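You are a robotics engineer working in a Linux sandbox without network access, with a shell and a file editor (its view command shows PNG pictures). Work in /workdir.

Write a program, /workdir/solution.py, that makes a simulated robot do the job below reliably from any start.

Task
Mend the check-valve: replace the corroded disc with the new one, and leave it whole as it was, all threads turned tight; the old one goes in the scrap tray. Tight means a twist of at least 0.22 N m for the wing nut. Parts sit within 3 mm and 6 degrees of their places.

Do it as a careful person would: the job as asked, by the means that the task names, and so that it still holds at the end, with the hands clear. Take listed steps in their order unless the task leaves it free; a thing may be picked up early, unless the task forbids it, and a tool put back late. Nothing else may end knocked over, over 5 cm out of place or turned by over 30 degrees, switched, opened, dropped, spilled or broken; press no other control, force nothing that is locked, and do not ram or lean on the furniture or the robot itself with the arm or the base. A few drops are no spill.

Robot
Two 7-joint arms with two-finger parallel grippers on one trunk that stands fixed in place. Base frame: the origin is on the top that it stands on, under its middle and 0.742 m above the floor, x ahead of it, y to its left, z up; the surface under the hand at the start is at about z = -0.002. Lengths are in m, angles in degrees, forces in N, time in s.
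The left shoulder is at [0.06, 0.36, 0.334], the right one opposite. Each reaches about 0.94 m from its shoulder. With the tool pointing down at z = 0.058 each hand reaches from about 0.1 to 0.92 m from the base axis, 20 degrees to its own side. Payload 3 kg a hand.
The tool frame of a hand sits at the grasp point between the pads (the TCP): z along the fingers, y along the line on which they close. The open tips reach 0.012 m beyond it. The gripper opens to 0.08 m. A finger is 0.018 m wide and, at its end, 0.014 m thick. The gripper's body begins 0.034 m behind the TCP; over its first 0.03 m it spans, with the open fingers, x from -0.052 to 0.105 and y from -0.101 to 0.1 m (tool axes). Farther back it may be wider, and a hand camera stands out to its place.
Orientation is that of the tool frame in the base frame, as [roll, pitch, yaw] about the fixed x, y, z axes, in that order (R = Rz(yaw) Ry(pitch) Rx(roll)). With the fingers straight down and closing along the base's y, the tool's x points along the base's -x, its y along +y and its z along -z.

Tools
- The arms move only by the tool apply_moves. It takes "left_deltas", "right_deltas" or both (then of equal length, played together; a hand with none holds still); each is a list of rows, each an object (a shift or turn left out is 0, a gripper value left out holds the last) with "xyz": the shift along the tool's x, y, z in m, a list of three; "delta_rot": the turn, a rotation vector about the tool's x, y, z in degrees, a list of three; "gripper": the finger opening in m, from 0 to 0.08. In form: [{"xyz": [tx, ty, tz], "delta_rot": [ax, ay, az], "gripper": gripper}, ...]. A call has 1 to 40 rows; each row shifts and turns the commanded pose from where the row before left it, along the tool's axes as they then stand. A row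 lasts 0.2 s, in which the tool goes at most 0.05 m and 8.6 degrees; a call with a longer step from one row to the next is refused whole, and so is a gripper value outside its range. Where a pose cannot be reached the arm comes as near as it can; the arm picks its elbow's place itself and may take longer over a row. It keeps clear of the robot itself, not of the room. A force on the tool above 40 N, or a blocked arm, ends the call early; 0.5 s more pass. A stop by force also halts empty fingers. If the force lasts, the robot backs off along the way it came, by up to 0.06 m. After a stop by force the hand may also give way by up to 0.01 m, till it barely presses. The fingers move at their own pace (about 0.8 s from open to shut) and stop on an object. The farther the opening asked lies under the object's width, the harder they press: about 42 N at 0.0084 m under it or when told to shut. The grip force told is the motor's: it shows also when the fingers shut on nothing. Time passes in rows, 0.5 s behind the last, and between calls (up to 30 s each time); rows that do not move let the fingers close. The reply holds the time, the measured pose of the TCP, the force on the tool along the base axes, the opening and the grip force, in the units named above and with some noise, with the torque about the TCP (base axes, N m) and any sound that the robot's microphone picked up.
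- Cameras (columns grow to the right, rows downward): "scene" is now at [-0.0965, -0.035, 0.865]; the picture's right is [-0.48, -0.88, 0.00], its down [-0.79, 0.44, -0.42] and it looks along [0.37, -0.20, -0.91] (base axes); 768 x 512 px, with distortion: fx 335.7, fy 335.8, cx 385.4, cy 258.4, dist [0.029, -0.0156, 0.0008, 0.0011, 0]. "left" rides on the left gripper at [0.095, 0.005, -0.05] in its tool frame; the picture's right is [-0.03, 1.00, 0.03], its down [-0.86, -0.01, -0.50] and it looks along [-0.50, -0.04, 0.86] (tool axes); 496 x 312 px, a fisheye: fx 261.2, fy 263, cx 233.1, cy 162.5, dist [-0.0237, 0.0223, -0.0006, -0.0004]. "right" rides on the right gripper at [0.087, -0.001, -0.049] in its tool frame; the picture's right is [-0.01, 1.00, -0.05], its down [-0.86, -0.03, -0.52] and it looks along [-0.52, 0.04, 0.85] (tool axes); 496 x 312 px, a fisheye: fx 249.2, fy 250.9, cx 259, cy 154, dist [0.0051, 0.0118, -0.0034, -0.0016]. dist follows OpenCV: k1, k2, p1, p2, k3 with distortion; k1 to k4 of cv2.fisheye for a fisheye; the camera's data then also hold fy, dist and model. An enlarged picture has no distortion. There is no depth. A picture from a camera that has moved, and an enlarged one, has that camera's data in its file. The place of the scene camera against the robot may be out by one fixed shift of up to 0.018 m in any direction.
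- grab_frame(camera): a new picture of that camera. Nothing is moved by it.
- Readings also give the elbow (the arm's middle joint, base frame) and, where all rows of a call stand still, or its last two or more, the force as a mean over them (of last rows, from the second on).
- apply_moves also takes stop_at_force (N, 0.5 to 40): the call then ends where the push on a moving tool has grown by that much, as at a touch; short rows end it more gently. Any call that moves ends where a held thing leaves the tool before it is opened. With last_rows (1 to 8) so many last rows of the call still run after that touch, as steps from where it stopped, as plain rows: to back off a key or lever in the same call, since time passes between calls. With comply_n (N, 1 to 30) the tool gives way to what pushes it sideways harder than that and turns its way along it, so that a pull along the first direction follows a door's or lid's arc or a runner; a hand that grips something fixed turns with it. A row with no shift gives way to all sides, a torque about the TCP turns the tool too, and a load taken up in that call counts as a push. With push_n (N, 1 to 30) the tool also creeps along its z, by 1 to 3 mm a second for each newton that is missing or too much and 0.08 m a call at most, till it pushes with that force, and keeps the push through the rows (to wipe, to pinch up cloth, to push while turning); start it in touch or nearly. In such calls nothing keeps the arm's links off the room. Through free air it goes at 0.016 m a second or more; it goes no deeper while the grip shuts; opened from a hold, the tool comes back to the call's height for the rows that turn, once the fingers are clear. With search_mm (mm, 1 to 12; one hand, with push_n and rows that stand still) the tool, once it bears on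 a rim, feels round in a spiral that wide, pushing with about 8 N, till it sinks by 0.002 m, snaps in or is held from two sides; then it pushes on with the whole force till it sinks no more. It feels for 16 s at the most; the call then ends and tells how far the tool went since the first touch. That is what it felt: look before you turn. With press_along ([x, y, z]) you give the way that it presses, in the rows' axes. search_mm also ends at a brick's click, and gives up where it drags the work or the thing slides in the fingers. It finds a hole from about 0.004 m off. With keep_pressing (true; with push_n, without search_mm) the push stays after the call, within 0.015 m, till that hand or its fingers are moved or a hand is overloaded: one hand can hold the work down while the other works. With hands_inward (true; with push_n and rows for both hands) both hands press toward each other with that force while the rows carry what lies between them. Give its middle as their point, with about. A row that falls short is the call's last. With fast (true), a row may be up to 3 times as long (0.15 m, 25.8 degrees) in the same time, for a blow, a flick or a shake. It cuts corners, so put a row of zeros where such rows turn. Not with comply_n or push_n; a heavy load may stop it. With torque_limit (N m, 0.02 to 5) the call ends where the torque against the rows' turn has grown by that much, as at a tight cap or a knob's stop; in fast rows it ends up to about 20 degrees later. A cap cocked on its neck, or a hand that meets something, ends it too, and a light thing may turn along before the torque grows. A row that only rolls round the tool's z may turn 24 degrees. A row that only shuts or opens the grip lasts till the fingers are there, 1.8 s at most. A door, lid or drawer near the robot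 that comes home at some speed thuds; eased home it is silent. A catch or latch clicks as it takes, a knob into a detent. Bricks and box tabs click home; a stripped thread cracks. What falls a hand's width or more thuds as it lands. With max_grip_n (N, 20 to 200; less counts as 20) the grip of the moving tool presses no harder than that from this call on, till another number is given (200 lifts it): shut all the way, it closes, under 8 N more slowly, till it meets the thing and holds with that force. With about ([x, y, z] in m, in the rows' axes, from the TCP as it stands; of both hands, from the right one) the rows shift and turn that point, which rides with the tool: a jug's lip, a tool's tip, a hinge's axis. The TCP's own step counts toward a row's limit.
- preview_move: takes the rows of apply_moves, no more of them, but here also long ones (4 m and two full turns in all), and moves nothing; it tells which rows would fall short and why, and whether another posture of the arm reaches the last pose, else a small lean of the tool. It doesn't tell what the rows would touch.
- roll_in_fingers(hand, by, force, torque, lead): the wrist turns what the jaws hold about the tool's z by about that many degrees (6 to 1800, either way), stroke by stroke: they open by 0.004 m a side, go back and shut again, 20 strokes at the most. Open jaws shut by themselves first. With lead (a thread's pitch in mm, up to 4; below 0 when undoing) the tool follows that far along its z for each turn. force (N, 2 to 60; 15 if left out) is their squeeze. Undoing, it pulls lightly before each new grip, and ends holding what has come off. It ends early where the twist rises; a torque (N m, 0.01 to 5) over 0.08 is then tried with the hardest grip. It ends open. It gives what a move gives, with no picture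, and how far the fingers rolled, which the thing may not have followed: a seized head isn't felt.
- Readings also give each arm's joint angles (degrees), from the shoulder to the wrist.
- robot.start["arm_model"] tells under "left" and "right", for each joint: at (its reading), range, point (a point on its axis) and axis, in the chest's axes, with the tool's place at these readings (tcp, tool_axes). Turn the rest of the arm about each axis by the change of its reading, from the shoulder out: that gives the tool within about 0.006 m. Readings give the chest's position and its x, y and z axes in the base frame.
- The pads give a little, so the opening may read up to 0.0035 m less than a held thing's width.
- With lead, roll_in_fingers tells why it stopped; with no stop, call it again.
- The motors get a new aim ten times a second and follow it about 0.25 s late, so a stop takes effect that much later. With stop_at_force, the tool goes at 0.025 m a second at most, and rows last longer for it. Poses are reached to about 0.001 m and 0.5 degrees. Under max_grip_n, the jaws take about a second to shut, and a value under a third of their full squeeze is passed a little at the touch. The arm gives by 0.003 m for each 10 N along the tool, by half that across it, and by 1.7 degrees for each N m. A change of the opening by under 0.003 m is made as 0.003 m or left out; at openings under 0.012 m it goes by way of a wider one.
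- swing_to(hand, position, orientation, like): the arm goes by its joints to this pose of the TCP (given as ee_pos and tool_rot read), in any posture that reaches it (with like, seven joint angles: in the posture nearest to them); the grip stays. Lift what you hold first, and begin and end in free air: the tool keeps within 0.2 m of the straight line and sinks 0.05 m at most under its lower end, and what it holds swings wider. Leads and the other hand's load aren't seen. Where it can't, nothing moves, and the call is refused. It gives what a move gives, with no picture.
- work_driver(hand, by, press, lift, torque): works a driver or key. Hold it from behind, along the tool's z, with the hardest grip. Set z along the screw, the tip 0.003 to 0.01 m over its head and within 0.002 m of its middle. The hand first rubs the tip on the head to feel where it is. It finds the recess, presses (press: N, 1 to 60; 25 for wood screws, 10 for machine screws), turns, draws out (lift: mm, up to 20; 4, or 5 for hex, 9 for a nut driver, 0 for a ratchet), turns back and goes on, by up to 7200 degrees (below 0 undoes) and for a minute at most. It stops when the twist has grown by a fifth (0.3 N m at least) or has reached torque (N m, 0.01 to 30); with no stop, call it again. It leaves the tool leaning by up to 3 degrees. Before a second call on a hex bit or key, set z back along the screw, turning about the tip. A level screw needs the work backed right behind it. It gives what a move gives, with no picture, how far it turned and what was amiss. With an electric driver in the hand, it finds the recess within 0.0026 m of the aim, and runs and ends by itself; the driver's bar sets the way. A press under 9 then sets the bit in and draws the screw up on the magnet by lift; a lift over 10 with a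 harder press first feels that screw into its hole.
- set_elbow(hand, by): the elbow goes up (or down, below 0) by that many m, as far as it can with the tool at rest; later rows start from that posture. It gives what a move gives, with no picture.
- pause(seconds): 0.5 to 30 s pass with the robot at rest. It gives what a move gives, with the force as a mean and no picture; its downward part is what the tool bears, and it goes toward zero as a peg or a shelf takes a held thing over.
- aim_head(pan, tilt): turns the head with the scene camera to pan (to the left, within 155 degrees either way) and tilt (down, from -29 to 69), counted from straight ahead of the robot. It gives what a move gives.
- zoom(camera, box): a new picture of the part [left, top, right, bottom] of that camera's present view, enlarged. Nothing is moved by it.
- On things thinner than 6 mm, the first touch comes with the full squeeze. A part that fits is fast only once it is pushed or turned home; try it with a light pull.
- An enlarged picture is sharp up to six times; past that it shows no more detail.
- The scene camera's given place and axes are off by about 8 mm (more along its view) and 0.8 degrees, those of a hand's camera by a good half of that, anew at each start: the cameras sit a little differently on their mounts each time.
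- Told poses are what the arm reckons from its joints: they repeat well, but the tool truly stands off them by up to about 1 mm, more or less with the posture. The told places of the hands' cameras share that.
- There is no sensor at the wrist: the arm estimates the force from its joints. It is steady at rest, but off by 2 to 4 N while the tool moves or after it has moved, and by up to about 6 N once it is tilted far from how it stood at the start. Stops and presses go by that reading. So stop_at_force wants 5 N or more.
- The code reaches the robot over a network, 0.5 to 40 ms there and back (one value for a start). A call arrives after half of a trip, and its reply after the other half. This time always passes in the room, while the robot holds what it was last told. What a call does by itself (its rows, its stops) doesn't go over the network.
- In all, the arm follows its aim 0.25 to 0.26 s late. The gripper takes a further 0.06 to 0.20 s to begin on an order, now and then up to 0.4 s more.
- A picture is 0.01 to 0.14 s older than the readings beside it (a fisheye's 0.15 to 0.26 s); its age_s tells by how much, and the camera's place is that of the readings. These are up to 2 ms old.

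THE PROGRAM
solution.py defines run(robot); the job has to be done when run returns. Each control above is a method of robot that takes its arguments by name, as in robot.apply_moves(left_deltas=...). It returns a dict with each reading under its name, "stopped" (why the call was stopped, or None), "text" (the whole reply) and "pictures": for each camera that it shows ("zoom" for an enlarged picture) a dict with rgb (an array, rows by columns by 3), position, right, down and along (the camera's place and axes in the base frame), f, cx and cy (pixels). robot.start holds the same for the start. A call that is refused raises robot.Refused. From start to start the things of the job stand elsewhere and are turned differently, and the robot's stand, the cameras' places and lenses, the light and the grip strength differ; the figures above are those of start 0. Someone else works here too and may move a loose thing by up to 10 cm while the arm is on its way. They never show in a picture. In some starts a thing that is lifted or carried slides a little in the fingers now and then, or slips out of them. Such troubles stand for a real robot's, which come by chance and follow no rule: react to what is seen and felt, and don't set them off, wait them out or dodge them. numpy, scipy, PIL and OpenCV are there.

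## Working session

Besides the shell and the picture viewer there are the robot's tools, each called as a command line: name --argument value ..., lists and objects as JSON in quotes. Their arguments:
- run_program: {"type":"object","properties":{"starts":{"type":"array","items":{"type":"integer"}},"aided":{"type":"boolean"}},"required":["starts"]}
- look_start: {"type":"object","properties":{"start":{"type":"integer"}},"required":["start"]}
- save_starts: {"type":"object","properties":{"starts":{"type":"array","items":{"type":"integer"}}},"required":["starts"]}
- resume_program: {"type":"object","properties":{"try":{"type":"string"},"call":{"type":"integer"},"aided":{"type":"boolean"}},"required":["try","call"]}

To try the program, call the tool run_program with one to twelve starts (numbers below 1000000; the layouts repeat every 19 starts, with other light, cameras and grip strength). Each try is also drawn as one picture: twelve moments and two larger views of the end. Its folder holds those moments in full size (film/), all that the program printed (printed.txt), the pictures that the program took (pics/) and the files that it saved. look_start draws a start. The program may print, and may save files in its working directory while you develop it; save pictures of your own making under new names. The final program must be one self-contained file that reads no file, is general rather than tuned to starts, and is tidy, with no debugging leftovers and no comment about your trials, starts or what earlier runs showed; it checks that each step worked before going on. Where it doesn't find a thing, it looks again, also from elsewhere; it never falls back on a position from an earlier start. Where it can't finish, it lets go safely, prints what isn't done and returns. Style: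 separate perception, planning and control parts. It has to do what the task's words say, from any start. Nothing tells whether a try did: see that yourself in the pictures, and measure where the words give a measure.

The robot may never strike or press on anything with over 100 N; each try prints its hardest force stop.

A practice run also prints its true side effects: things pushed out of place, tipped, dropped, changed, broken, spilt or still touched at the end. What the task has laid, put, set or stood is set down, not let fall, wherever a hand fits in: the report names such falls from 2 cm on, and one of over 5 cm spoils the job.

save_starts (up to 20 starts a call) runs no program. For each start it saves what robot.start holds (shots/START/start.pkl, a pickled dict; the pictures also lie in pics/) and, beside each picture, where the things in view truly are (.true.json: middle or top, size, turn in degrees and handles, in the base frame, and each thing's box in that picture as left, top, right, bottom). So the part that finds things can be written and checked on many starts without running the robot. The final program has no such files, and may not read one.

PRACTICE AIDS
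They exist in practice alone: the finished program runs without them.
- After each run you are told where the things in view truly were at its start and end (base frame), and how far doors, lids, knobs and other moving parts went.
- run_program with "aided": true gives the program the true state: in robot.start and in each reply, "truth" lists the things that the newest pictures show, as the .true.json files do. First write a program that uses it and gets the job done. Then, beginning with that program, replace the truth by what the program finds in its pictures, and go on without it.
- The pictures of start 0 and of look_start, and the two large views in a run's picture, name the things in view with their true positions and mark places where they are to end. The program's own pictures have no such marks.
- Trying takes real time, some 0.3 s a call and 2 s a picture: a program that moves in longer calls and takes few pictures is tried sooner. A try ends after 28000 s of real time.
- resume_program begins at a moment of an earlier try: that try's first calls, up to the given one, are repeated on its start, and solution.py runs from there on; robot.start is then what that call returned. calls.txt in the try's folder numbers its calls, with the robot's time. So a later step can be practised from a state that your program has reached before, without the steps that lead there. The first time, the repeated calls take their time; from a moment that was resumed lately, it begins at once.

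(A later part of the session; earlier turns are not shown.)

View /workdir/pics/m0.png

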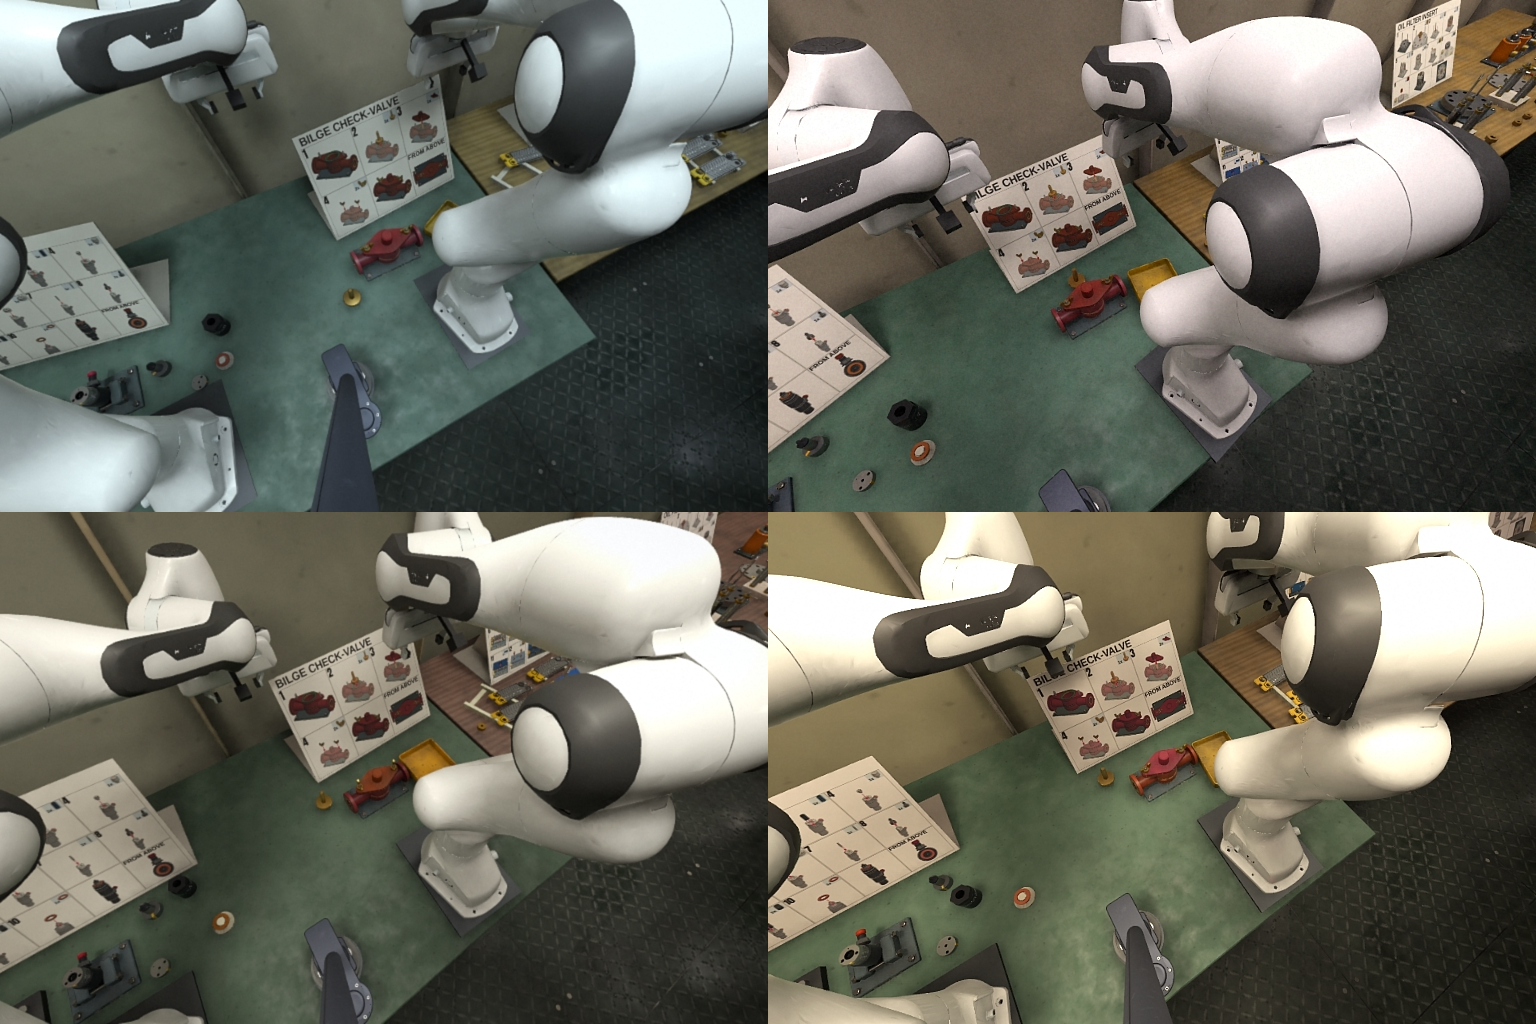

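View /workdir/pics/m8.png

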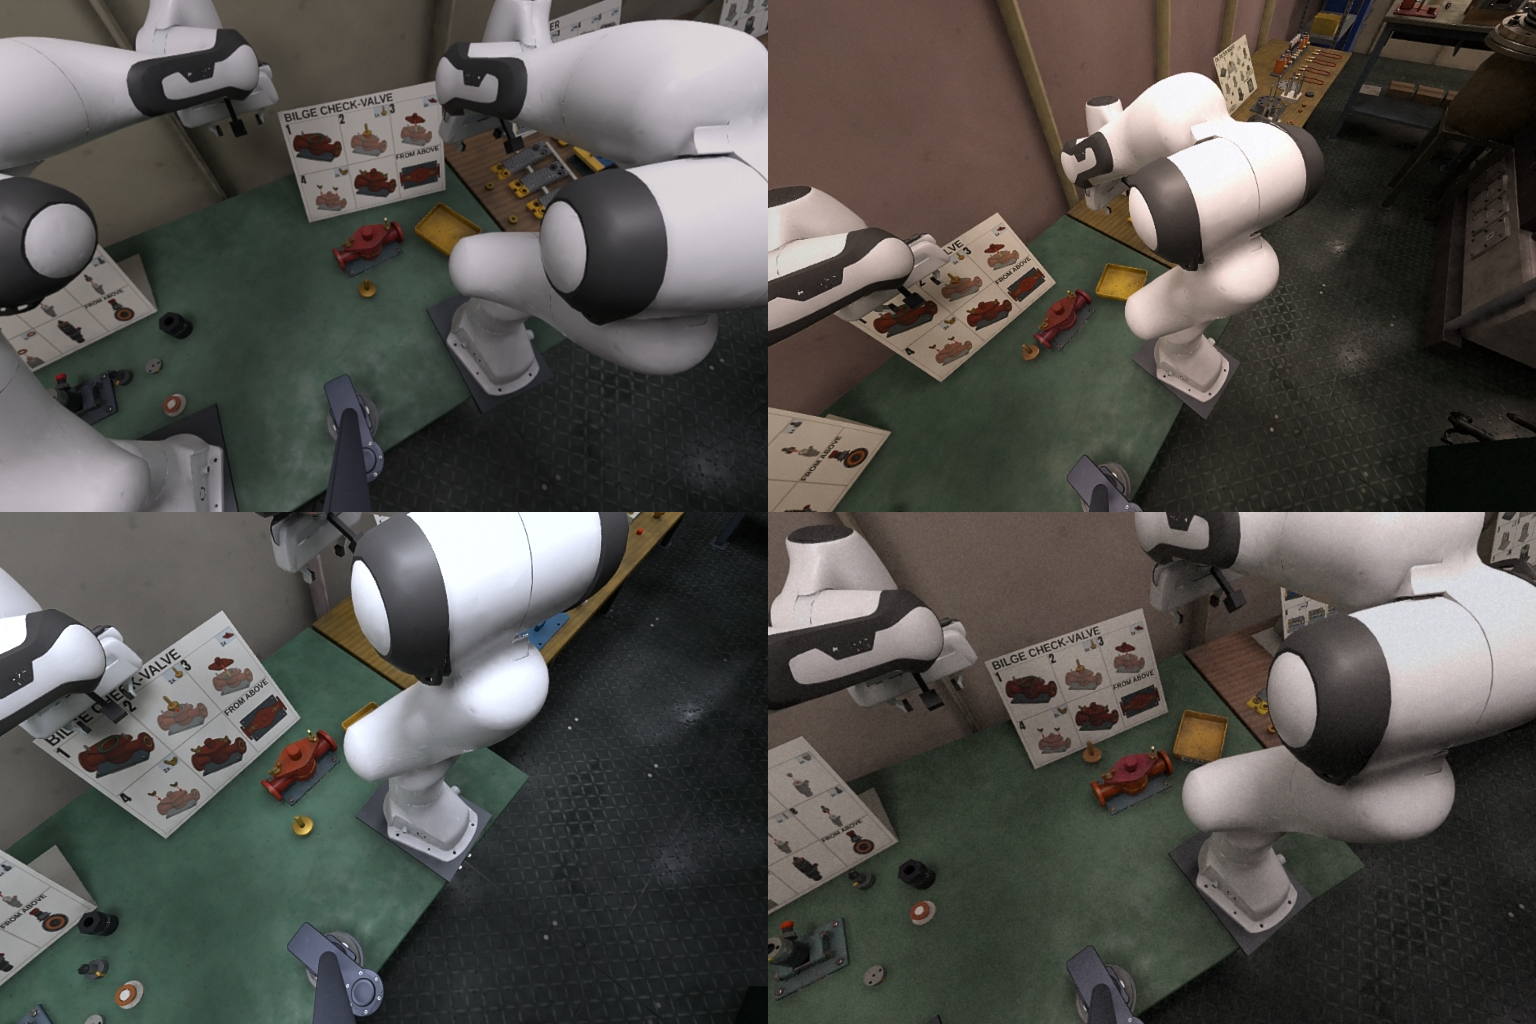

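```bash
cd /workdir; mkdir -p dev; cat > dev/base.py <<'E'
import numpy as np, cv2, pickle
from scipy.spatial.transform import Rotation as Rot

def down(yaw, lean=0.0):
    """tool pointing down, tool x at base heading yaw(deg); lean about tool y"""
    return (Rot.from_euler('xyz',[180,0,yaw],degrees=True)*Rot.from_euler('y',lean,degrees=True)).as_matrix()

def project(pic, P):
    P=np.atleast_2d(P)-pic['position']
    c=np.stack([P@pic['right'],P@pic['down'],P@pic['along']],1)
    x,y=c[:,0]/c[:,2],c[:,1]/c[:,2]
    m=pic.get('model'); d=pic.get('dist')
    if m=='fisheye':
        r=np.hypot(x,y)+1e-12; t=np.arctan(r); td=t*(1+d[0]*t**2+d[1]*t**4+d[2]*t**6+d[3]*t**8); x,y=x*td/r,y*td/r
    elif m=='radial':
        r2=x*x+y*y; k=1+d[0]*r2+d[1]*r2**2+d[4]*r2**3
        x,y=x*k+2*d[2]*x*y+d[3]*(r2+2*x*x), y*k+d[2]*(r2+2*y*y)+2*d[3]*x*y
    return np.stack([pic['f']*x+pic['cx'],pic.get('fy',pic['f'])*y+pic['cy']],1)

class Arm:
    def __init__(s,robot,hand='right'):
        s.r=robot; s.h=hand; s.last=robot.start
    @property
    def p(s): return np.array(s.last[s.h+'_ee_pos'])
    @property
    def R(s): return Rot.from_euler('xyz',s.last[s.h+'_tool_rot'],degrees=True).as_matrix()
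    def rows(s,p,R,step=0.04,grip=None):
        p0,R0=s.p,s.R
        rv=Rot.from_matrix(R0.T@R).as_rotvec(degrees=True)
        n=int(max(1,np.ceil(np.linalg.norm(p-p0)/step),np.ceil(np.linalg.norm(rv)/8.3)))
        rows=[];Rc=R0
        for i in range(n):
            row={'xyz':(Rc.T@(p-p0)/n).tolist(),'delta_rot':(rv/n).tolist()}
            if grip is not None: row['gripper']=grip
            rows.append(row); Rc=Rc@Rot.from_rotvec(rv/n,degrees=True).as_matrix()
        return rows
    def play(s,rows,**k):
        for i in range(0,len(rows),40):
            s.last=s.r.apply_moves(**{s.h+'_deltas':rows[i:i+40]},**k)
            if s.last['stopped']: print('STOPPED',s.last['stopped']); break
        return s.last
    def go(s,p,R=None,step=0.04,grip=None,**k):
        return s.play(s.rows(np.array(p,float),s.R if R is None else R,step,grip),**k)
    def grip(s,w,**k): return s.play([{'gripper':w}],**k)
    def show(s,tag=''):
        l=s.last;h=s.h
        print(tag,l['clock'],l[h+'_ee_pos'],l[h+'_tool_rot'],'F',l[h+'_ft_force'],'T',l[h+'_torque'],'w',l[h+'_gripper_width'],l[h+'_grip_force'],l['stopped'])
def zoom_at(robot,cam,pic,P,half,aspect=1.5):
    u,v=project(pic,P)[0]
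    H,W=pic['rgb'].shape[:2]
    u=np.clip(u,half*aspect,W-half*aspect);v=np.clip(v,half,H-half)
    return robot.zoom(camera=cam,box=[int(u-half*aspect),int(v-half),int(u+half*aspect),int(v+half)])
def things(rep,name):
    t=rep['truth']
    if isinstance(t,dict): t=t['things']
    return [x for x in t if x['name']==name and 'centre' in x]
E
cat dev/base.py > solution.py; cat >> solution.py <<'E'
def run(robot):
    st=robot.start
    print(st['truth'])
    a=Arm(robot)
    sc=st['pictures']['scene']
    B=np.array(things(st,'valve bonnet')[0]['centre']); D=np.array(things(st,'new disc')[0]['centre']); L=np.array(things(st,'valve leaflet')[0]['centre'])
    r=zoom_at(robot,'scene',sc,L,80); print(r['text']); print({k:(v if k!='rgb' else v.shape) for k,v in r['pictures']['zoom'].items()}, r.keys())
    zoom_at(robot,'scene',sc,B,43)
    r=a.go([B[0]-0.02,B[1],0.30],down(180)); print(r['text'], r['pictures'].keys())
    r=a.go([B[0],B[1],0.17],down(180)); print(r['truth'])
    r=robot.grab_frame(camera='right'); pic=r['pictures']['right']; print(r['text'])
    r=zoom_at(robot,'right',pic,B,90); print({k:(v if k!='rgb' else v.shape) for k,v in r['pictures']['zoom'].items()})
    for n in things(st,'wing nut'):
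        zoom_at(robot,'right',pic,n['centre'],40)
    r=a.go([D[0],D[1],0.17],down(180))
    r=a.go([D[0],D[1],0.10],down(180))
    r=robot.grab_frame(camera='right'); pic=r['pictures']['right']
    zoom_at(robot,'right',pic,D,70)
E
```

```text
(no output)
```

run_program --starts '[2]' --aided true

```text
start 2: the program ran to its end; ended at 6 s after 12 calls; force stops 0; side effects: none; picture: runs/003_start2/film.png
truly, at the start (base frame, m): new disc middle [0.361, -0.157, 0.029], turned -102.0 degrees; valve bonnet middle [0.315, -0.302, 0.082], turned -87.0 degrees; wing nut middle [0.313, -0.247, 0.085], turned 171.0 degrees; wing nut middle [0.318, -0.357, 0.085], turned 148.0 degrees; scrap tray top [0.3, -0.479, -0.002], turned -88.0 degrees; valve leaflet middle [0.55, -0.384, 0.132], turned -85.0 degrees; scrap tray middle [0.3, -0.479, 0.009], turned -88.0 degrees; clamping nut middle [0.337, -0.716, 0.002], turned -64.0 degrees
truly, at the end (base frame, m): new disc middle [0.361, -0.157, 0.029], turned -102.0 degrees; valve bonnet middle [0.315, -0.302, 0.082], turned -87.0 degrees; wing nut middle [0.313, -0.247, 0.085], turned 171.0 degrees; wing nut middle [0.318, -0.357, 0.085], turned 148.0 degrees; scrap tray top [0.3, -0.479, -0.002], turned -88.0 degrees; valve leaflet middle [0.55, -0.384, 0.132], turned -85.0 degrees; scrap tray middle [0.3, -0.479, 0.009], turned -88.0 degrees; copper ring middle [0.213, 0.177, 0.013], turned -96.0 degrees; ring peg middle [0.213, 0.177, 0.005], turned -96.0 degrees; cap nut middle [0.332, 0.225, 0.021], turned -136.0 degrees
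0.0438,  0.8739]), 'right': array([-0.5273, -0.8497,  0.    ]), 'down': array([-0.725 ,  0.45  , -0.5214]), 'along': array([ 0.443 , -0.2749, -0.8533]), 'f': 1106.3, 'cx': 437.3, 'cy': 506.7, 'age_s': 0.043, 'rgb': (512, 768, 3)} dict_keys(['stopped', 'text', '3.22 times; it has an f, cx and cy of its own', 'truth', 'pictures'])
clock: 1.8
left_ee_pos: [0.5595, -0.0847, 0.3057]
left_tool_rot: [-180.0, 0.0, 179.8]
left_ft_force: [-1.0, 0.4, -0.2]
left_torque: [-0.03, -0.14, -0.02]
left_gripper_width: 0.08
left_grip_force: 0.0
left_joint angles: [39.1, 22.4, 3.0, 91.8, -1.3, 65.8, 42.2]
left_elbow: [0.2099, 0.2328, 0.5951]
right_ee_pos: [0.295, -0.3028, 0.2995]
right_tool_rot: [-179.8, 0.1, 179.9]
right_ft_force: [-0.7, -0.7, 2.4]
right_torque: [0.21, 0.1, 0.18]
right_gripper_width: 0.08
right_grip_force: 0.1
right_joint angles: [-1.4, -62.5, 15.2, 170.4, 13.9, 71.6, 1.4]
right_elbow: [-0.1831, -0.3319, 0.5509]
right joints allow a turn about the tool's z of: [150.0, -270.0]
chest position: [0.0001, 0.0, 0.3341]
chest axes: [[1.0, 0.0, 0.0], [0.0, 1.0, 0.0], [0.0, 0.0, 1.0]]
head pan, tilt: [-31.8, 58.6] dict_keys([])
[{'name': 'new disc', 'centre': [0.361, -0.157, 0.029], 'size': [0.045, 0.045, 0.07], 'yaw': -102.0, 'tilt': 0, 'foot_top_z': [-0.006, 0.064]}, {'name': 'valve bonnet', 'centre': [0.315, -0.302, 0.082], 'size': [0.134, 0.068, 0.043], 'yaw': -87.0, 'tilt': 0, 'foot_top_z': [0.061, 0.103]}, {'name': 'wing nut', 'centre': [0.313, -0.247, 0.085], 'size': [0.034, 0.016, 0.022], 'yaw': 171.0, 'tilt': 0, 'foot_top_z': [0.074, 0.096]}, {'name': 'wing nut', 'centre': [0.318, -0.357, 0.085], 'size': [0.034, 0.016, 0.022], 'yaw': 148.0, 'tilt': 0, 'foot_top_z': [0.074, 0.096]}, {'name': 'scrap tray', 'top': [0.3, -0.479, -0.002], 'size': [0.12, 0.145], 'yaw': -88.0}, {'name':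 'scrap tray', 'centre': [0.3, -0.479, 0.009], 'size': [0.126, 0.151, 0.031], 'yaw': -88.0, 'tilt': 0, 'foot_top_z': [-0.006, 0.024]}, {'name': 'valve leaflet', 'centre': [0.55, -0.384, 0.132], 'size': [0.439, 0.201, 0.277], 'yaw': -85.0, 'tilt': 0, 'foot_top_z': [-0.006, 0.271]}, {'name': 'clamping nut', 'centre': [0.337, -0.716, 0.002], 'size': [0.026, 0.026, 0.016], 'yaw': -64.0, 'tilt': 0, 'foot_top_z': [-0.006, 0.01]}]
taken
{'position': array([ 0.2269, -0.2975,  0.2185]), 'right': array([ 0.0223,  0.9997, -0.0097]), 'down': array([ 0.8541, -0.0141,  0.5199]), 'along': array([ 0.5195, -0.0199, -0.8542]), 'f': 406.7, 'cx': 253.1, 'cy': 234.9, 'age_s': 0.219, 'rgb': (496, 496, 3)}
```

```bash
cd /workdir; ls runs/003_start2 runs/003_start2/*/; cat runs/003_start2/calls.txt | cut -c1-200; grep -v "^\[{" runs/003_start2/printed.txt | head -5 | cut -c1-400
```

```text
runs/003_start2:
calls.txt
film
film.png
pics
printed.txt
solution.py

runs/003_start2/film/:
00_0s.png
01_0s.png
02_0s.png
03_6s.png
04_6s.png
05_6s.png
06_6s.png
07_6s.png
08_6s.png
09_6s.png
10_6s.png
11_6s.png

runs/003_start2/pics/:
000_left.json
000_left.png
000_right.json
000_right.png
000_scene.json
000_scene.png
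001_zoom.json
001_zoom.png
002_zoom.json
002_zoom.png
005_right.json
005_right.png
006_zoom.json
006_zoom.png
007_zoom.json
007_zoom.png
008_zoom.json
008_zoom.png
012_right.json
012_right.png
013_zoom.json
013_zoom.png
1 0.0 s zoom
2 0.1 s zoom
3 1.8 s apply_moves
4 3.3 s apply_moves
5 3.3 s grab_frame
6 3.4 s zoom
7 3.4 s zoom
8 3.4 s zoom
9 4.7 s apply_moves
10 5.6 s apply_moves
11 5.6 s grab_frame
12 5.7 s zoom
3.22 times; it has an f, cx and cy of its own
{'position': array([-0.0894, -0.0438,  0.8739]), 'right': array([-0.5273, -0.8497,  0.    ]), 'down': array([-0.725 ,  0.45  , -0.5214]), 'along': array([ 0.443 , -0.2749, -0.8533]), 'f': 1106.3, 'cx': 437.3, 'cy': 506.7, 'age_s': 0.043, 'rgb': (512, 768, 3)} dict_keys(['stopped', 'text', '3.22 times; it has an f, cx and cy of its own', 'truth', 'pictures'])
clock: 1.8
left_ee_pos: [0.5595, -0.0847, 0.3057]
left_tool_rot: [-180.0, 0.0, 179.8]
```

View /workdir/runs/003_start2/pics/001_zoom.png

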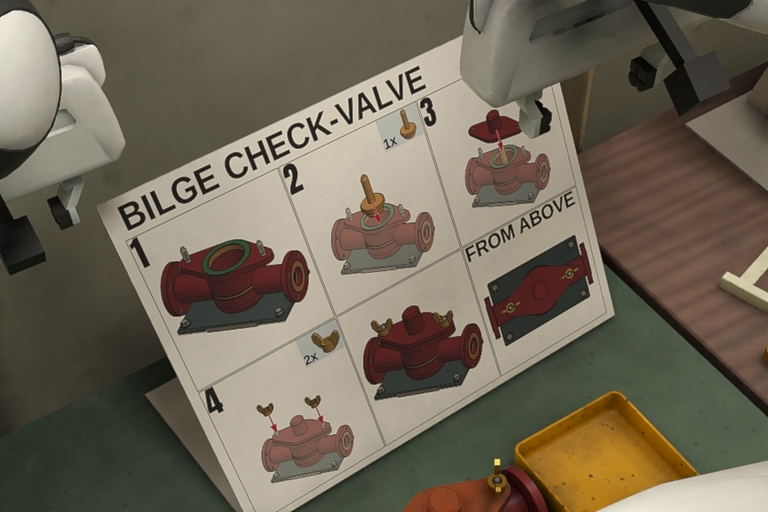

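View /workdir/runs/003_start2/pics/002_zoom.png

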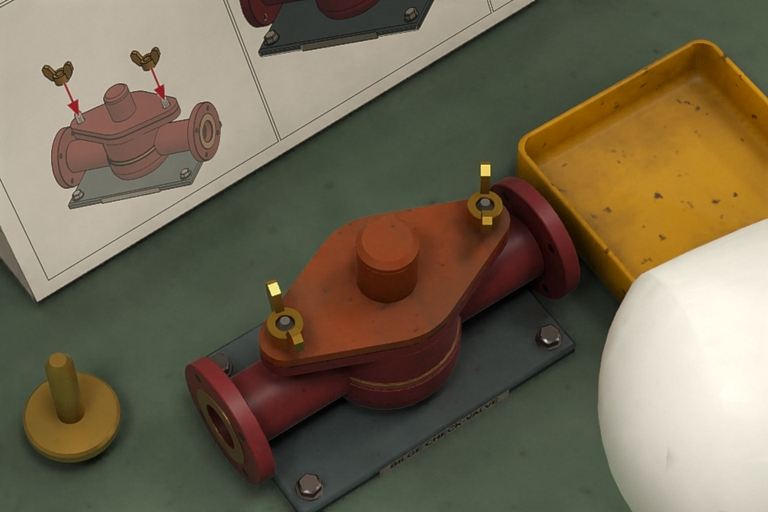

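```bash
cd /workdir; cat > dev/mont.py <<'E'
import sys,cv2,numpy as np
def mont(ims,cols,out,scale=1.0):
    ims=[cv2.imread(i) if isinstance(i,str) else i for i in ims]
    if scale!=1: ims=[cv2.resize(i,None,fx=scale,fy=scale,interpolation=cv2.INTER_AREA if scale<1 else cv2.INTER_CUBIC) for i in ims]
    h=max(i.shape[0] for i in ims);w=max(i.shape[1] for i in ims)
    rows=(len(ims)+cols-1)//cols
    M=np.zeros((rows*h,cols*w,3),np.uint8)
    for k,i in enumerate(ims):
        if i.ndim==2: i=cv2.cvtColor(i,cv2.COLOR_GRAY2BGR)
        M[k//cols*h:k//cols*h+i.shape[0],k%cols*w:k%cols*w+i.shape[1]]=i
    cv2.imwrite(out,M)
if __name__=='__main__': mont(sys.argv[3:],int(sys.argv[1]),'/workdir/pics/v.png',float(sys.argv[2]))
E
cd runs/003_start2/pics; python3 /workdir/dev/mont.py 3 1 005_right.png 006_zoom.png 007_zoom.png 008_zoom.png 012_right.png 013_zoom.png; cat 007_zoom.json 005_right.json
```

```text
{"position": [0.2269, -0.2975, 0.2185], "right": [0.0224, 0.9997, -0.0095], "down": [0.8541, -0.0143, 0.52], "along": [0.5197, -0.0197, -0.8541], "f": 917.4, "cx": -87.1, "cy": 225.7, "age_s": 0.239}{"position": [0.2269, -0.2975, 0.2185], "right": [0.0223, 0.9997, -0.0099], "down": [0.8543, -0.014, 0.5196], "along": [0.5193, -0.02, -0.8543], "f": 261.4, "cx": 244.3, "cy": 151.6, "fy": 263.2, "dist": [-0.0523, 0.0492, -0.0059, -0.0004], "model": "fisheye", "age_s": 0.233}
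```

View /workdir/pics/v.png

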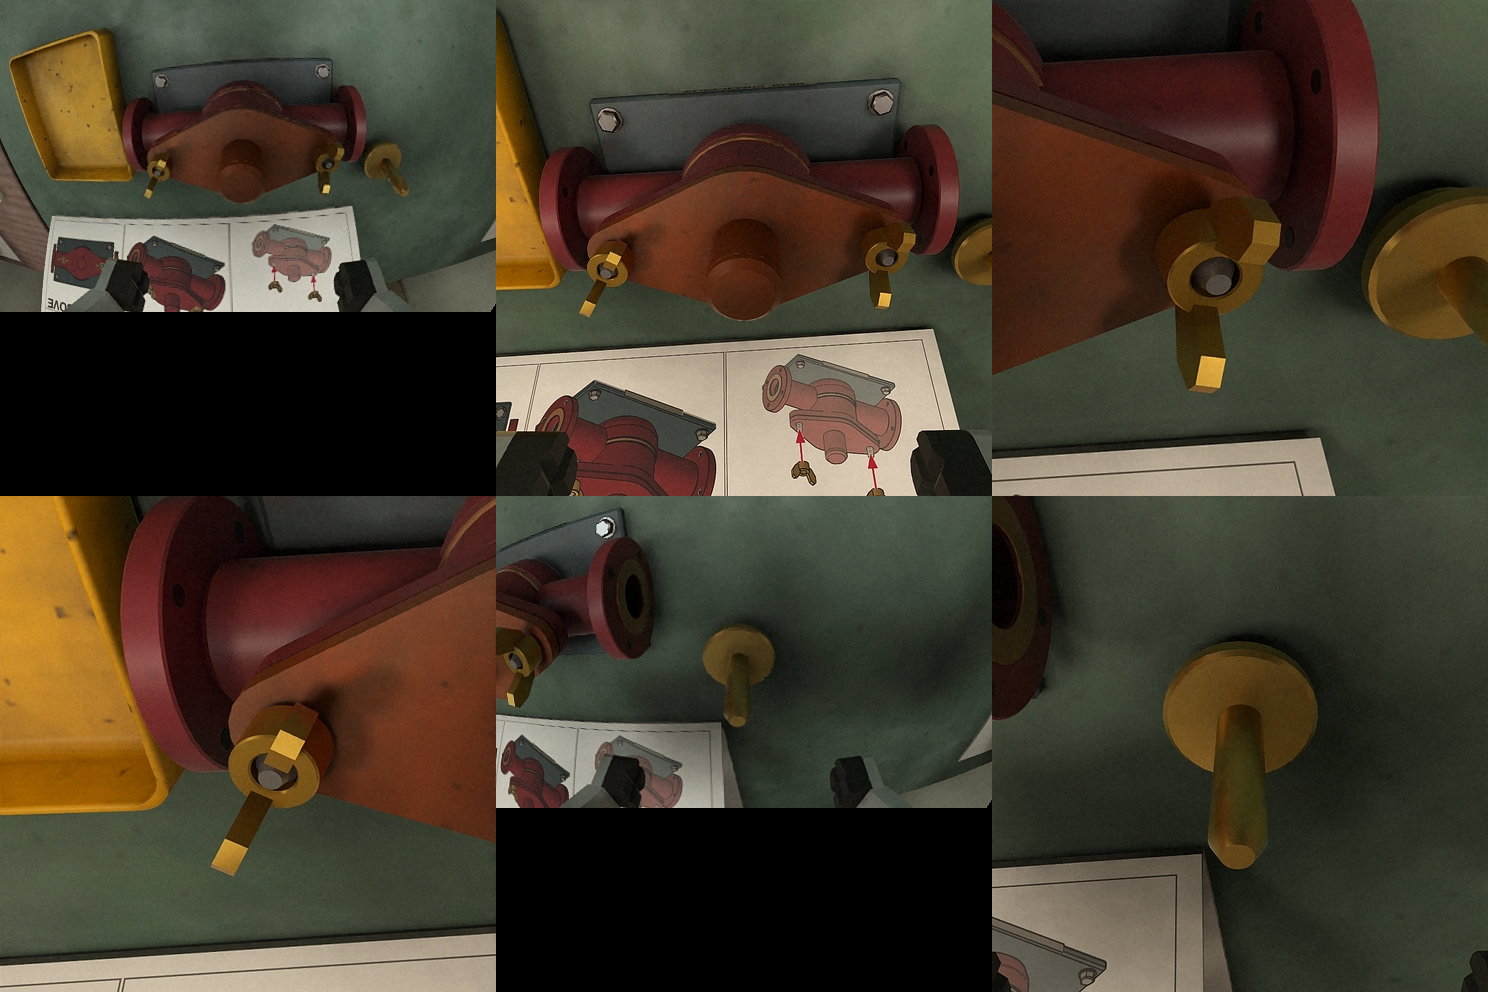

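```bash
cd /workdir; cat dev/base.py > solution.py; cat >> solution.py <<'E'
def nut(rep,P):
    n=min(things(rep,'wing nut'),key=lambda t:np.linalg.norm(np.array(t['centre'])-P)); return n['centre'],n['yaw'],n['tilt'],n['foot_top_z']
def run(robot):
    st=robot.start
    a=Arm(robot)
    n=things(st,'wing nut')[1]; N=np.array(n['centre']); foot=n['foot_top_z'][0]
    yaw=(n['yaw']-130)%180+130
    a.go([N[0],N[1]+0.02,0.30],down(180)); a.show()
    a.go([N[0],N[1],0.14],down(yaw),grip=0.03); a.show(); print(a.last['text'])
    robot.grab_frame(camera='right')
    a.go([N[0],N[1],foot+0.0135],down(yaw),step=0.01); a.show()
    a.go([N[0],N[1],foot+0.0135],down(yaw),step=0.01); a.show()
    a.grip(0); a.show('gripped')
    r=robot.grab_frame(camera='right'); pic=r['pictures']['right']
    zoom_at(robot,'right',pic,N,60)
    zoom_at(robot,'scene',st['pictures']['scene'],N,43)
    for k in range(8):
        for j in range(4):
            a.play([{'delta_rot':[0,0,-15]}]*2+[{'delta_rot':[0,0,-7.5],'xyz':[0,0,-0.00016]}]*2); a.show(f'turn{k}.{j}'); print('    ',nut(a.last,N),a.last['right_joint angles'], [l for l in a.last['text'].split('\n') if not l.startswith(('left_','right_','chest','head','clock'))])
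        p=a.p
        a.go(p+[0,0,0.002]); a.show('pull');print('    ',nut(a.last,N))
        if nut(a.last,N)[3][0]>foot+0.012: break
        a.go(p)
        a.grip(0.03)
        a.go(p+[0,0,0.025]); a.play([{'delta_rot':[0,0,22.5]}]*8); a.go([N[0],N[1],p[2]],down(yaw),step=0.01); a.grip(0); a.show('regrip');print('    ',nut(a.last,N))
E
```

```text
(no output)
```

run_program --starts '[0]' --aided true

```text
start 0: the program ran to its end; ended at 96 s after 97 calls; force stops 0; side effects: none; picture: runs/004_start0/film.png
truly, at the start (base frame, m): new disc middle [0.186, -0.095, 0.034], turned 173.0 degrees; valve bonnet middle [0.259, -0.235, 0.089], turned -91.0 degrees; wing nut middle [0.26, -0.179, 0.09], turned -91.0 degrees; wing nut middle [0.258, -0.292, 0.09], turned -91.0 degrees; scrap tray top [0.23, -0.443, 0.002], turned -66.0 degrees; valve leaflet middle [0.469, -0.331, 0.129], turned -86.0 degrees; scrap tray middle [0.23, -0.443, 0.013], turned -66.0 degrees; channel plate middle [0.353, -0.792, 0.011], turned -96.0 degrees
truly, at the end (base frame, m): new disc middle [0.186, -0.095, 0.034], turned 173.0 degrees; valve bonnet middle [0.259, -0.235, 0.089], turned -91.0 degrees; wing nut middle [0.26, -0.179, 0.09], turned -91.0 degrees; wing nut middle [0.258, -0.292, 0.09], turned -91.0 degrees; scrap tray top [0.23, -0.443, 0.002], turned -66.0 degrees; valve leaflet middle [0.469, -0.331, 0.129], turned -86.0 degrees; scrap tray middle [0.23, -0.443, 0.013], turned -66.0 degrees
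0 m and 15.0 degrees)", "right joints allow a turn about the tool's z of: [40.0, 0.0]"]
pull 74.3 [0.2577, -0.2922, 0.2683] [179.7, 0.0, -109.6] F [0.2, -0.8, -0.6] T [0.06, 0.09, -0.05] w 0.0 32.4 None
     ([0.258, -0.292, 0.09], -91.0, 0, [0.079, 0.101])
regrip 81.4 [0.2579, -0.2915, 0.2677] [179.8, -0.1, -107.3] F [1.1, -1.6, -0.1] T [0.25, 0.1, -0.05] w 0.0 32.5 None
     ([0.258, -0.292, 0.09], -91.0, 0, [0.079, 0.101])
turn7.0 82.1 [0.2579, -0.2915, 0.2677] [179.8, -0.1, -107.3] F [1.0, -1.6, -0.1] T [0.25, 0.1, -0.05] w 0.0 33.0 None
     ([0.258, -0.292, 0.09], -91.0, 0, [0.079, 0.101]) [-31.6, -94.6, 48.6, 173.7, 49.0, 98.9, -99.5] ["right hand out of reach, approached as far as the arm can: row 1 (row 1: the arm would meet the robot's body; short by 0.0 m and 15.0 degrees)", "right joints allow a turn about the tool's z of: [40.0, 0.0]"]
turn7.1 82.8 [0.2579, -0.2915, 0.2677] [179.8, -0.1, -107.3] F [1.0, -1.7, -0.1] T [0.25, 0.11, -0.06] w 0.0 32.8 None
     ([0.258, -0.292, 0.09], -91.0, 0, [0.079, 0.101]) [-31.6, -94.6, 48.6, 173.7, 49.0, 98.9, -99.5] ["right hand out of reach, approached as far as the arm can: row 1 (row 1: the arm would meet the robot's body; short by 0.0 m and 15.0 degrees)", "right joints allow a turn about the tool's z of: [40.0, 0.0]"]
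turn7.2 83.6 [0.2579, -0.2915, 0.2677] [179.8, -0.1, -107.3] F [1.0, -1.6, -0.1] T [0.25, 0.1, -0.05] w 0.0 32.5 None
     ([0.258, -0.292, 0.09], -91.0, 0, [0.079, 0.101]) [-31.6, -94.6, 48.6, 173.7, 49.0, 98.9, -99.5] ["right hand out of reach, approached as far as the arm can: row 1 (row 1: the arm would meet the robot's body; short by 0.0 m and 15.0 degrees)", "right joints allow a turn about the tool's z of: [40.0, 0.0]"]
turn7.3 84.3 [0.2579, -0.2915, 0.2677] [179.8, -0.1, -107.3] F [1.0, -1.6, -0.1] T [0.24, 0.09, -0.06] w 0.0 32.5 None
     ([0.258, -0.292, 0.09], -91.0, 0, [0.079, 0.101]) [-31.6, -94.6, 48.6, 173.7, 49.0, 98.9, -99.5] ["right hand out of reach, approached as far as the arm can: row 1 (row 1: the arm would meet the robot's body; short by 0.0 m and 15.0 degrees)", "right joints allow a turn about the tool's z of: [40.0, 0.0]"]
pull 85.0 [0.2577, -0.2916, 0.2694] [179.8, 0.0, -107.3] F [0.7, -0.8, -1.1] T [0.21, 0.07, -0.14] w 0.0 32.8 None
     ([0.258, -0.292, 0.09], -91.0, 0, [0.079, 0.101])
regrip 95.5 [0.2579, -0.2907, 0.2695] [179.9, 0.1, -103.1] F [-0.7, -0.3, 1.0] T [-0.06, -0.13, -0.17] w 0.0 32.6 None
     ([0.258, -0.292, 0.09], -91.0, 0, [0.079, 0.101])
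```

```bash
cd /workdir; head -30 runs/004_start0/printed.txt | grep -v "^left\|^chest" | cut -c1-600; cd runs/004_start0; ls pics/*.png film
```

```text
 2.3 [0.2579, -0.2723, 0.2989] [-179.8, 0.1, 179.9] F [1.3, -0.4, -0.2] T [0.14, 0.11, -0.09] w 0.0801 0.0 None
 3.6 [0.2596, -0.2774, 0.2523] [180.0, -0.3, -152.9] F [-1.4, 0.3, -0.1] T [0.05, -0.1, 0.02] w 0.0302 0.0 None
clock: 3.6
right_ee_pos: [0.2596, -0.2774, 0.2523]
right_tool_rot: [180.0, -0.3, -152.9]
right_ft_force: [-1.4, 0.3, -0.1]
right_torque: [0.05, -0.1, 0.02]
right_gripper_width: 0.0302
right_grip_force: 0.0
right_joint angles: [-32.0, -98.7, 55.0, 173.8, 55.7, 102.4, -54.0]
right_elbow: [-0.1751, -0.1329, 0.333]
right hand out of reach, approached as far as the arm can: row 4 (row 4: joint 2, 4 at its end (1 is at the shoulder); short by 0.011 m and 5.0 degrees)
right joints allow a turn about the tool's z of: [0.0, -50.0]
head pan, tilt: [-28.8, 65.2]
 4.4 [0.2608, -0.2765, 0.2493] [180.0, -0.3, -151.5] F [-0.8, -0.2, 0.7] T [0.07, -0.01, 0.0] w 0.0302 0.1 None
 5.1 [0.2616, -0.2774, 0.2467] [179.7, -0.5, -150.1] F [-0.2, 0.8, 1.3] T [-0.04, 0.06, 0.04] w 0.0302 0.1 None
gripped 6.1 [0.2618, -0.2771, 0.2469] [179.7, -0.5, -150.0] F [0.2, 0.2, 1.2] T [0.06, 0.11, 0.04] w 0.0 32.5 None
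turn0.0 7.5 [0.2615, -0.2766, 0.2472] [179.5, -0.4, -105.0] F [0.1, -0.6, 0.8] T [0.1, 0.0, -0.05] w 0.0 32.2 None
     ([0.258, -0.292, 0.09], -91.0, 0, [0.079, 0.101]) [-32.3, -98.2, 56.5, 173.7, 56.9, 102.0, -102.1] ["right joints allow a turn about the tool's z of: [50.0, -10.0]"]
turn0.1 8.3 [0.2615, -0.2765, 0.2471] [179.4, -0.4, -93.9] F [-0.3, -1.0, 0.9] T [0.11, 0.04, -0.04] w 0.0 31.6 None
pics/000_left.png
pics/000_right.png
pics/000_scene.png
pics/003_right.png
pics/008_right.png
pics/009_zoom.png
pics/010_zoom.png

film:
00_0s.png
01_10s.png
02_16s.png
03_27s.png
04_39s.png
05_44s.png
06_55s.png
07_61s.png
08_72s.png
09_84s.png
10_90s.png
11_96s.png
```

View /workdir/runs/004_start0/film.png

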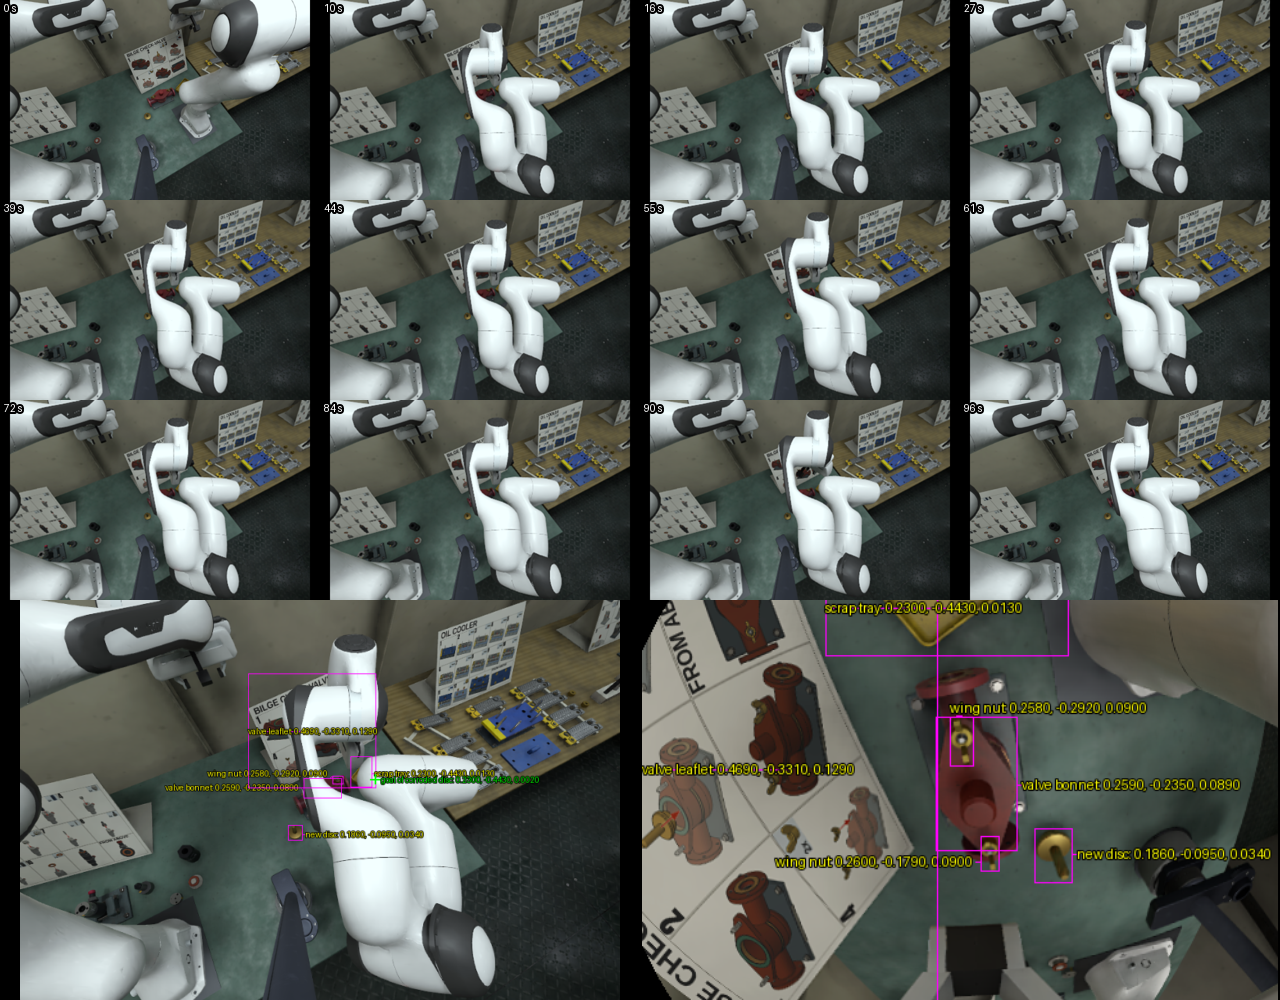

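save_starts --starts '[19,20,21,22,23,24,25,26,27,28,29,30,31,32,33,34,35,36,37,38]'

```text
shots/19: start.pkl, pics/000_scene.true.json, pics/000_right.true.json, pics/000_left.true.json
shots/20: start.pkl, pics/000_scene.true.json, pics/000_right.true.json, pics/000_left.true.json
shots/21: start.pkl, pics/000_scene.true.json, pics/000_right.true.json, pics/000_left.true.json
shots/22: start.pkl, pics/000_scene.true.json, pics/000_right.true.json, pics/000_left.true.json
shots/23: start.pkl, pics/000_scene.true.json, pics/000_right.true.json, pics/000_left.true.json
shots/24: start.pkl, pics/000_scene.true.json, pics/000_right.true.json, pics/000_left.true.json
shots/25: start.pkl, pics/000_scene.true.json, pics/000_right.true.json, pics/000_left.true.json
shots/26: start.pkl, pics/000_scene.true.json, pics/000_right.true.json, pics/000_left.true.json
shots/27: start.pkl, pics/000_scene.true.json, pics/000_right.true.json, pics/000_left.true.json
shots/28: start.pkl, pics/000_scene.true.json, pics/000_right.true.json, pics/000_left.true.json
shots/29: start.pkl, pics/000_scene.true.json, pics/000_right.true.json, pics/000_left.true.json
shots/30: start.pkl, pics/000_scene.true.json, pics/000_right.true.json, pics/000_left.true.json
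shots/31: start.pkl, pics/000_scene.true.json, pics/000_right.true.json, pics/000_left.true.json
shots/32: start.pkl, pics/000_scene.true.json, pics/000_right.true.json, pics/000_left.true.json
shots/33: start.pkl, pics/000_scene.true.json, pics/000_right.true.json, pics/000_left.true.json
shots/34: start.pkl, pics/000_scene.true.json, pics/000_right.true.json, pics/000_left.true.json
shots/35: start.pkl, pics/000_scene.true.json, pics/000_right.true.json, pics/000_left.true.json
shots/36: start.pkl, pics/000_scene.true.json, pics/000_right.true.json, pics/000_left.true.json
shots/37: start.pkl, pics/000_scene.true.json, pics/000_right.true.json, pics/000_left.true.json
shots/38: start.pkl, pics/000_scene.true.json, pics/000_right.true.json, pics/000_left.true.json
```

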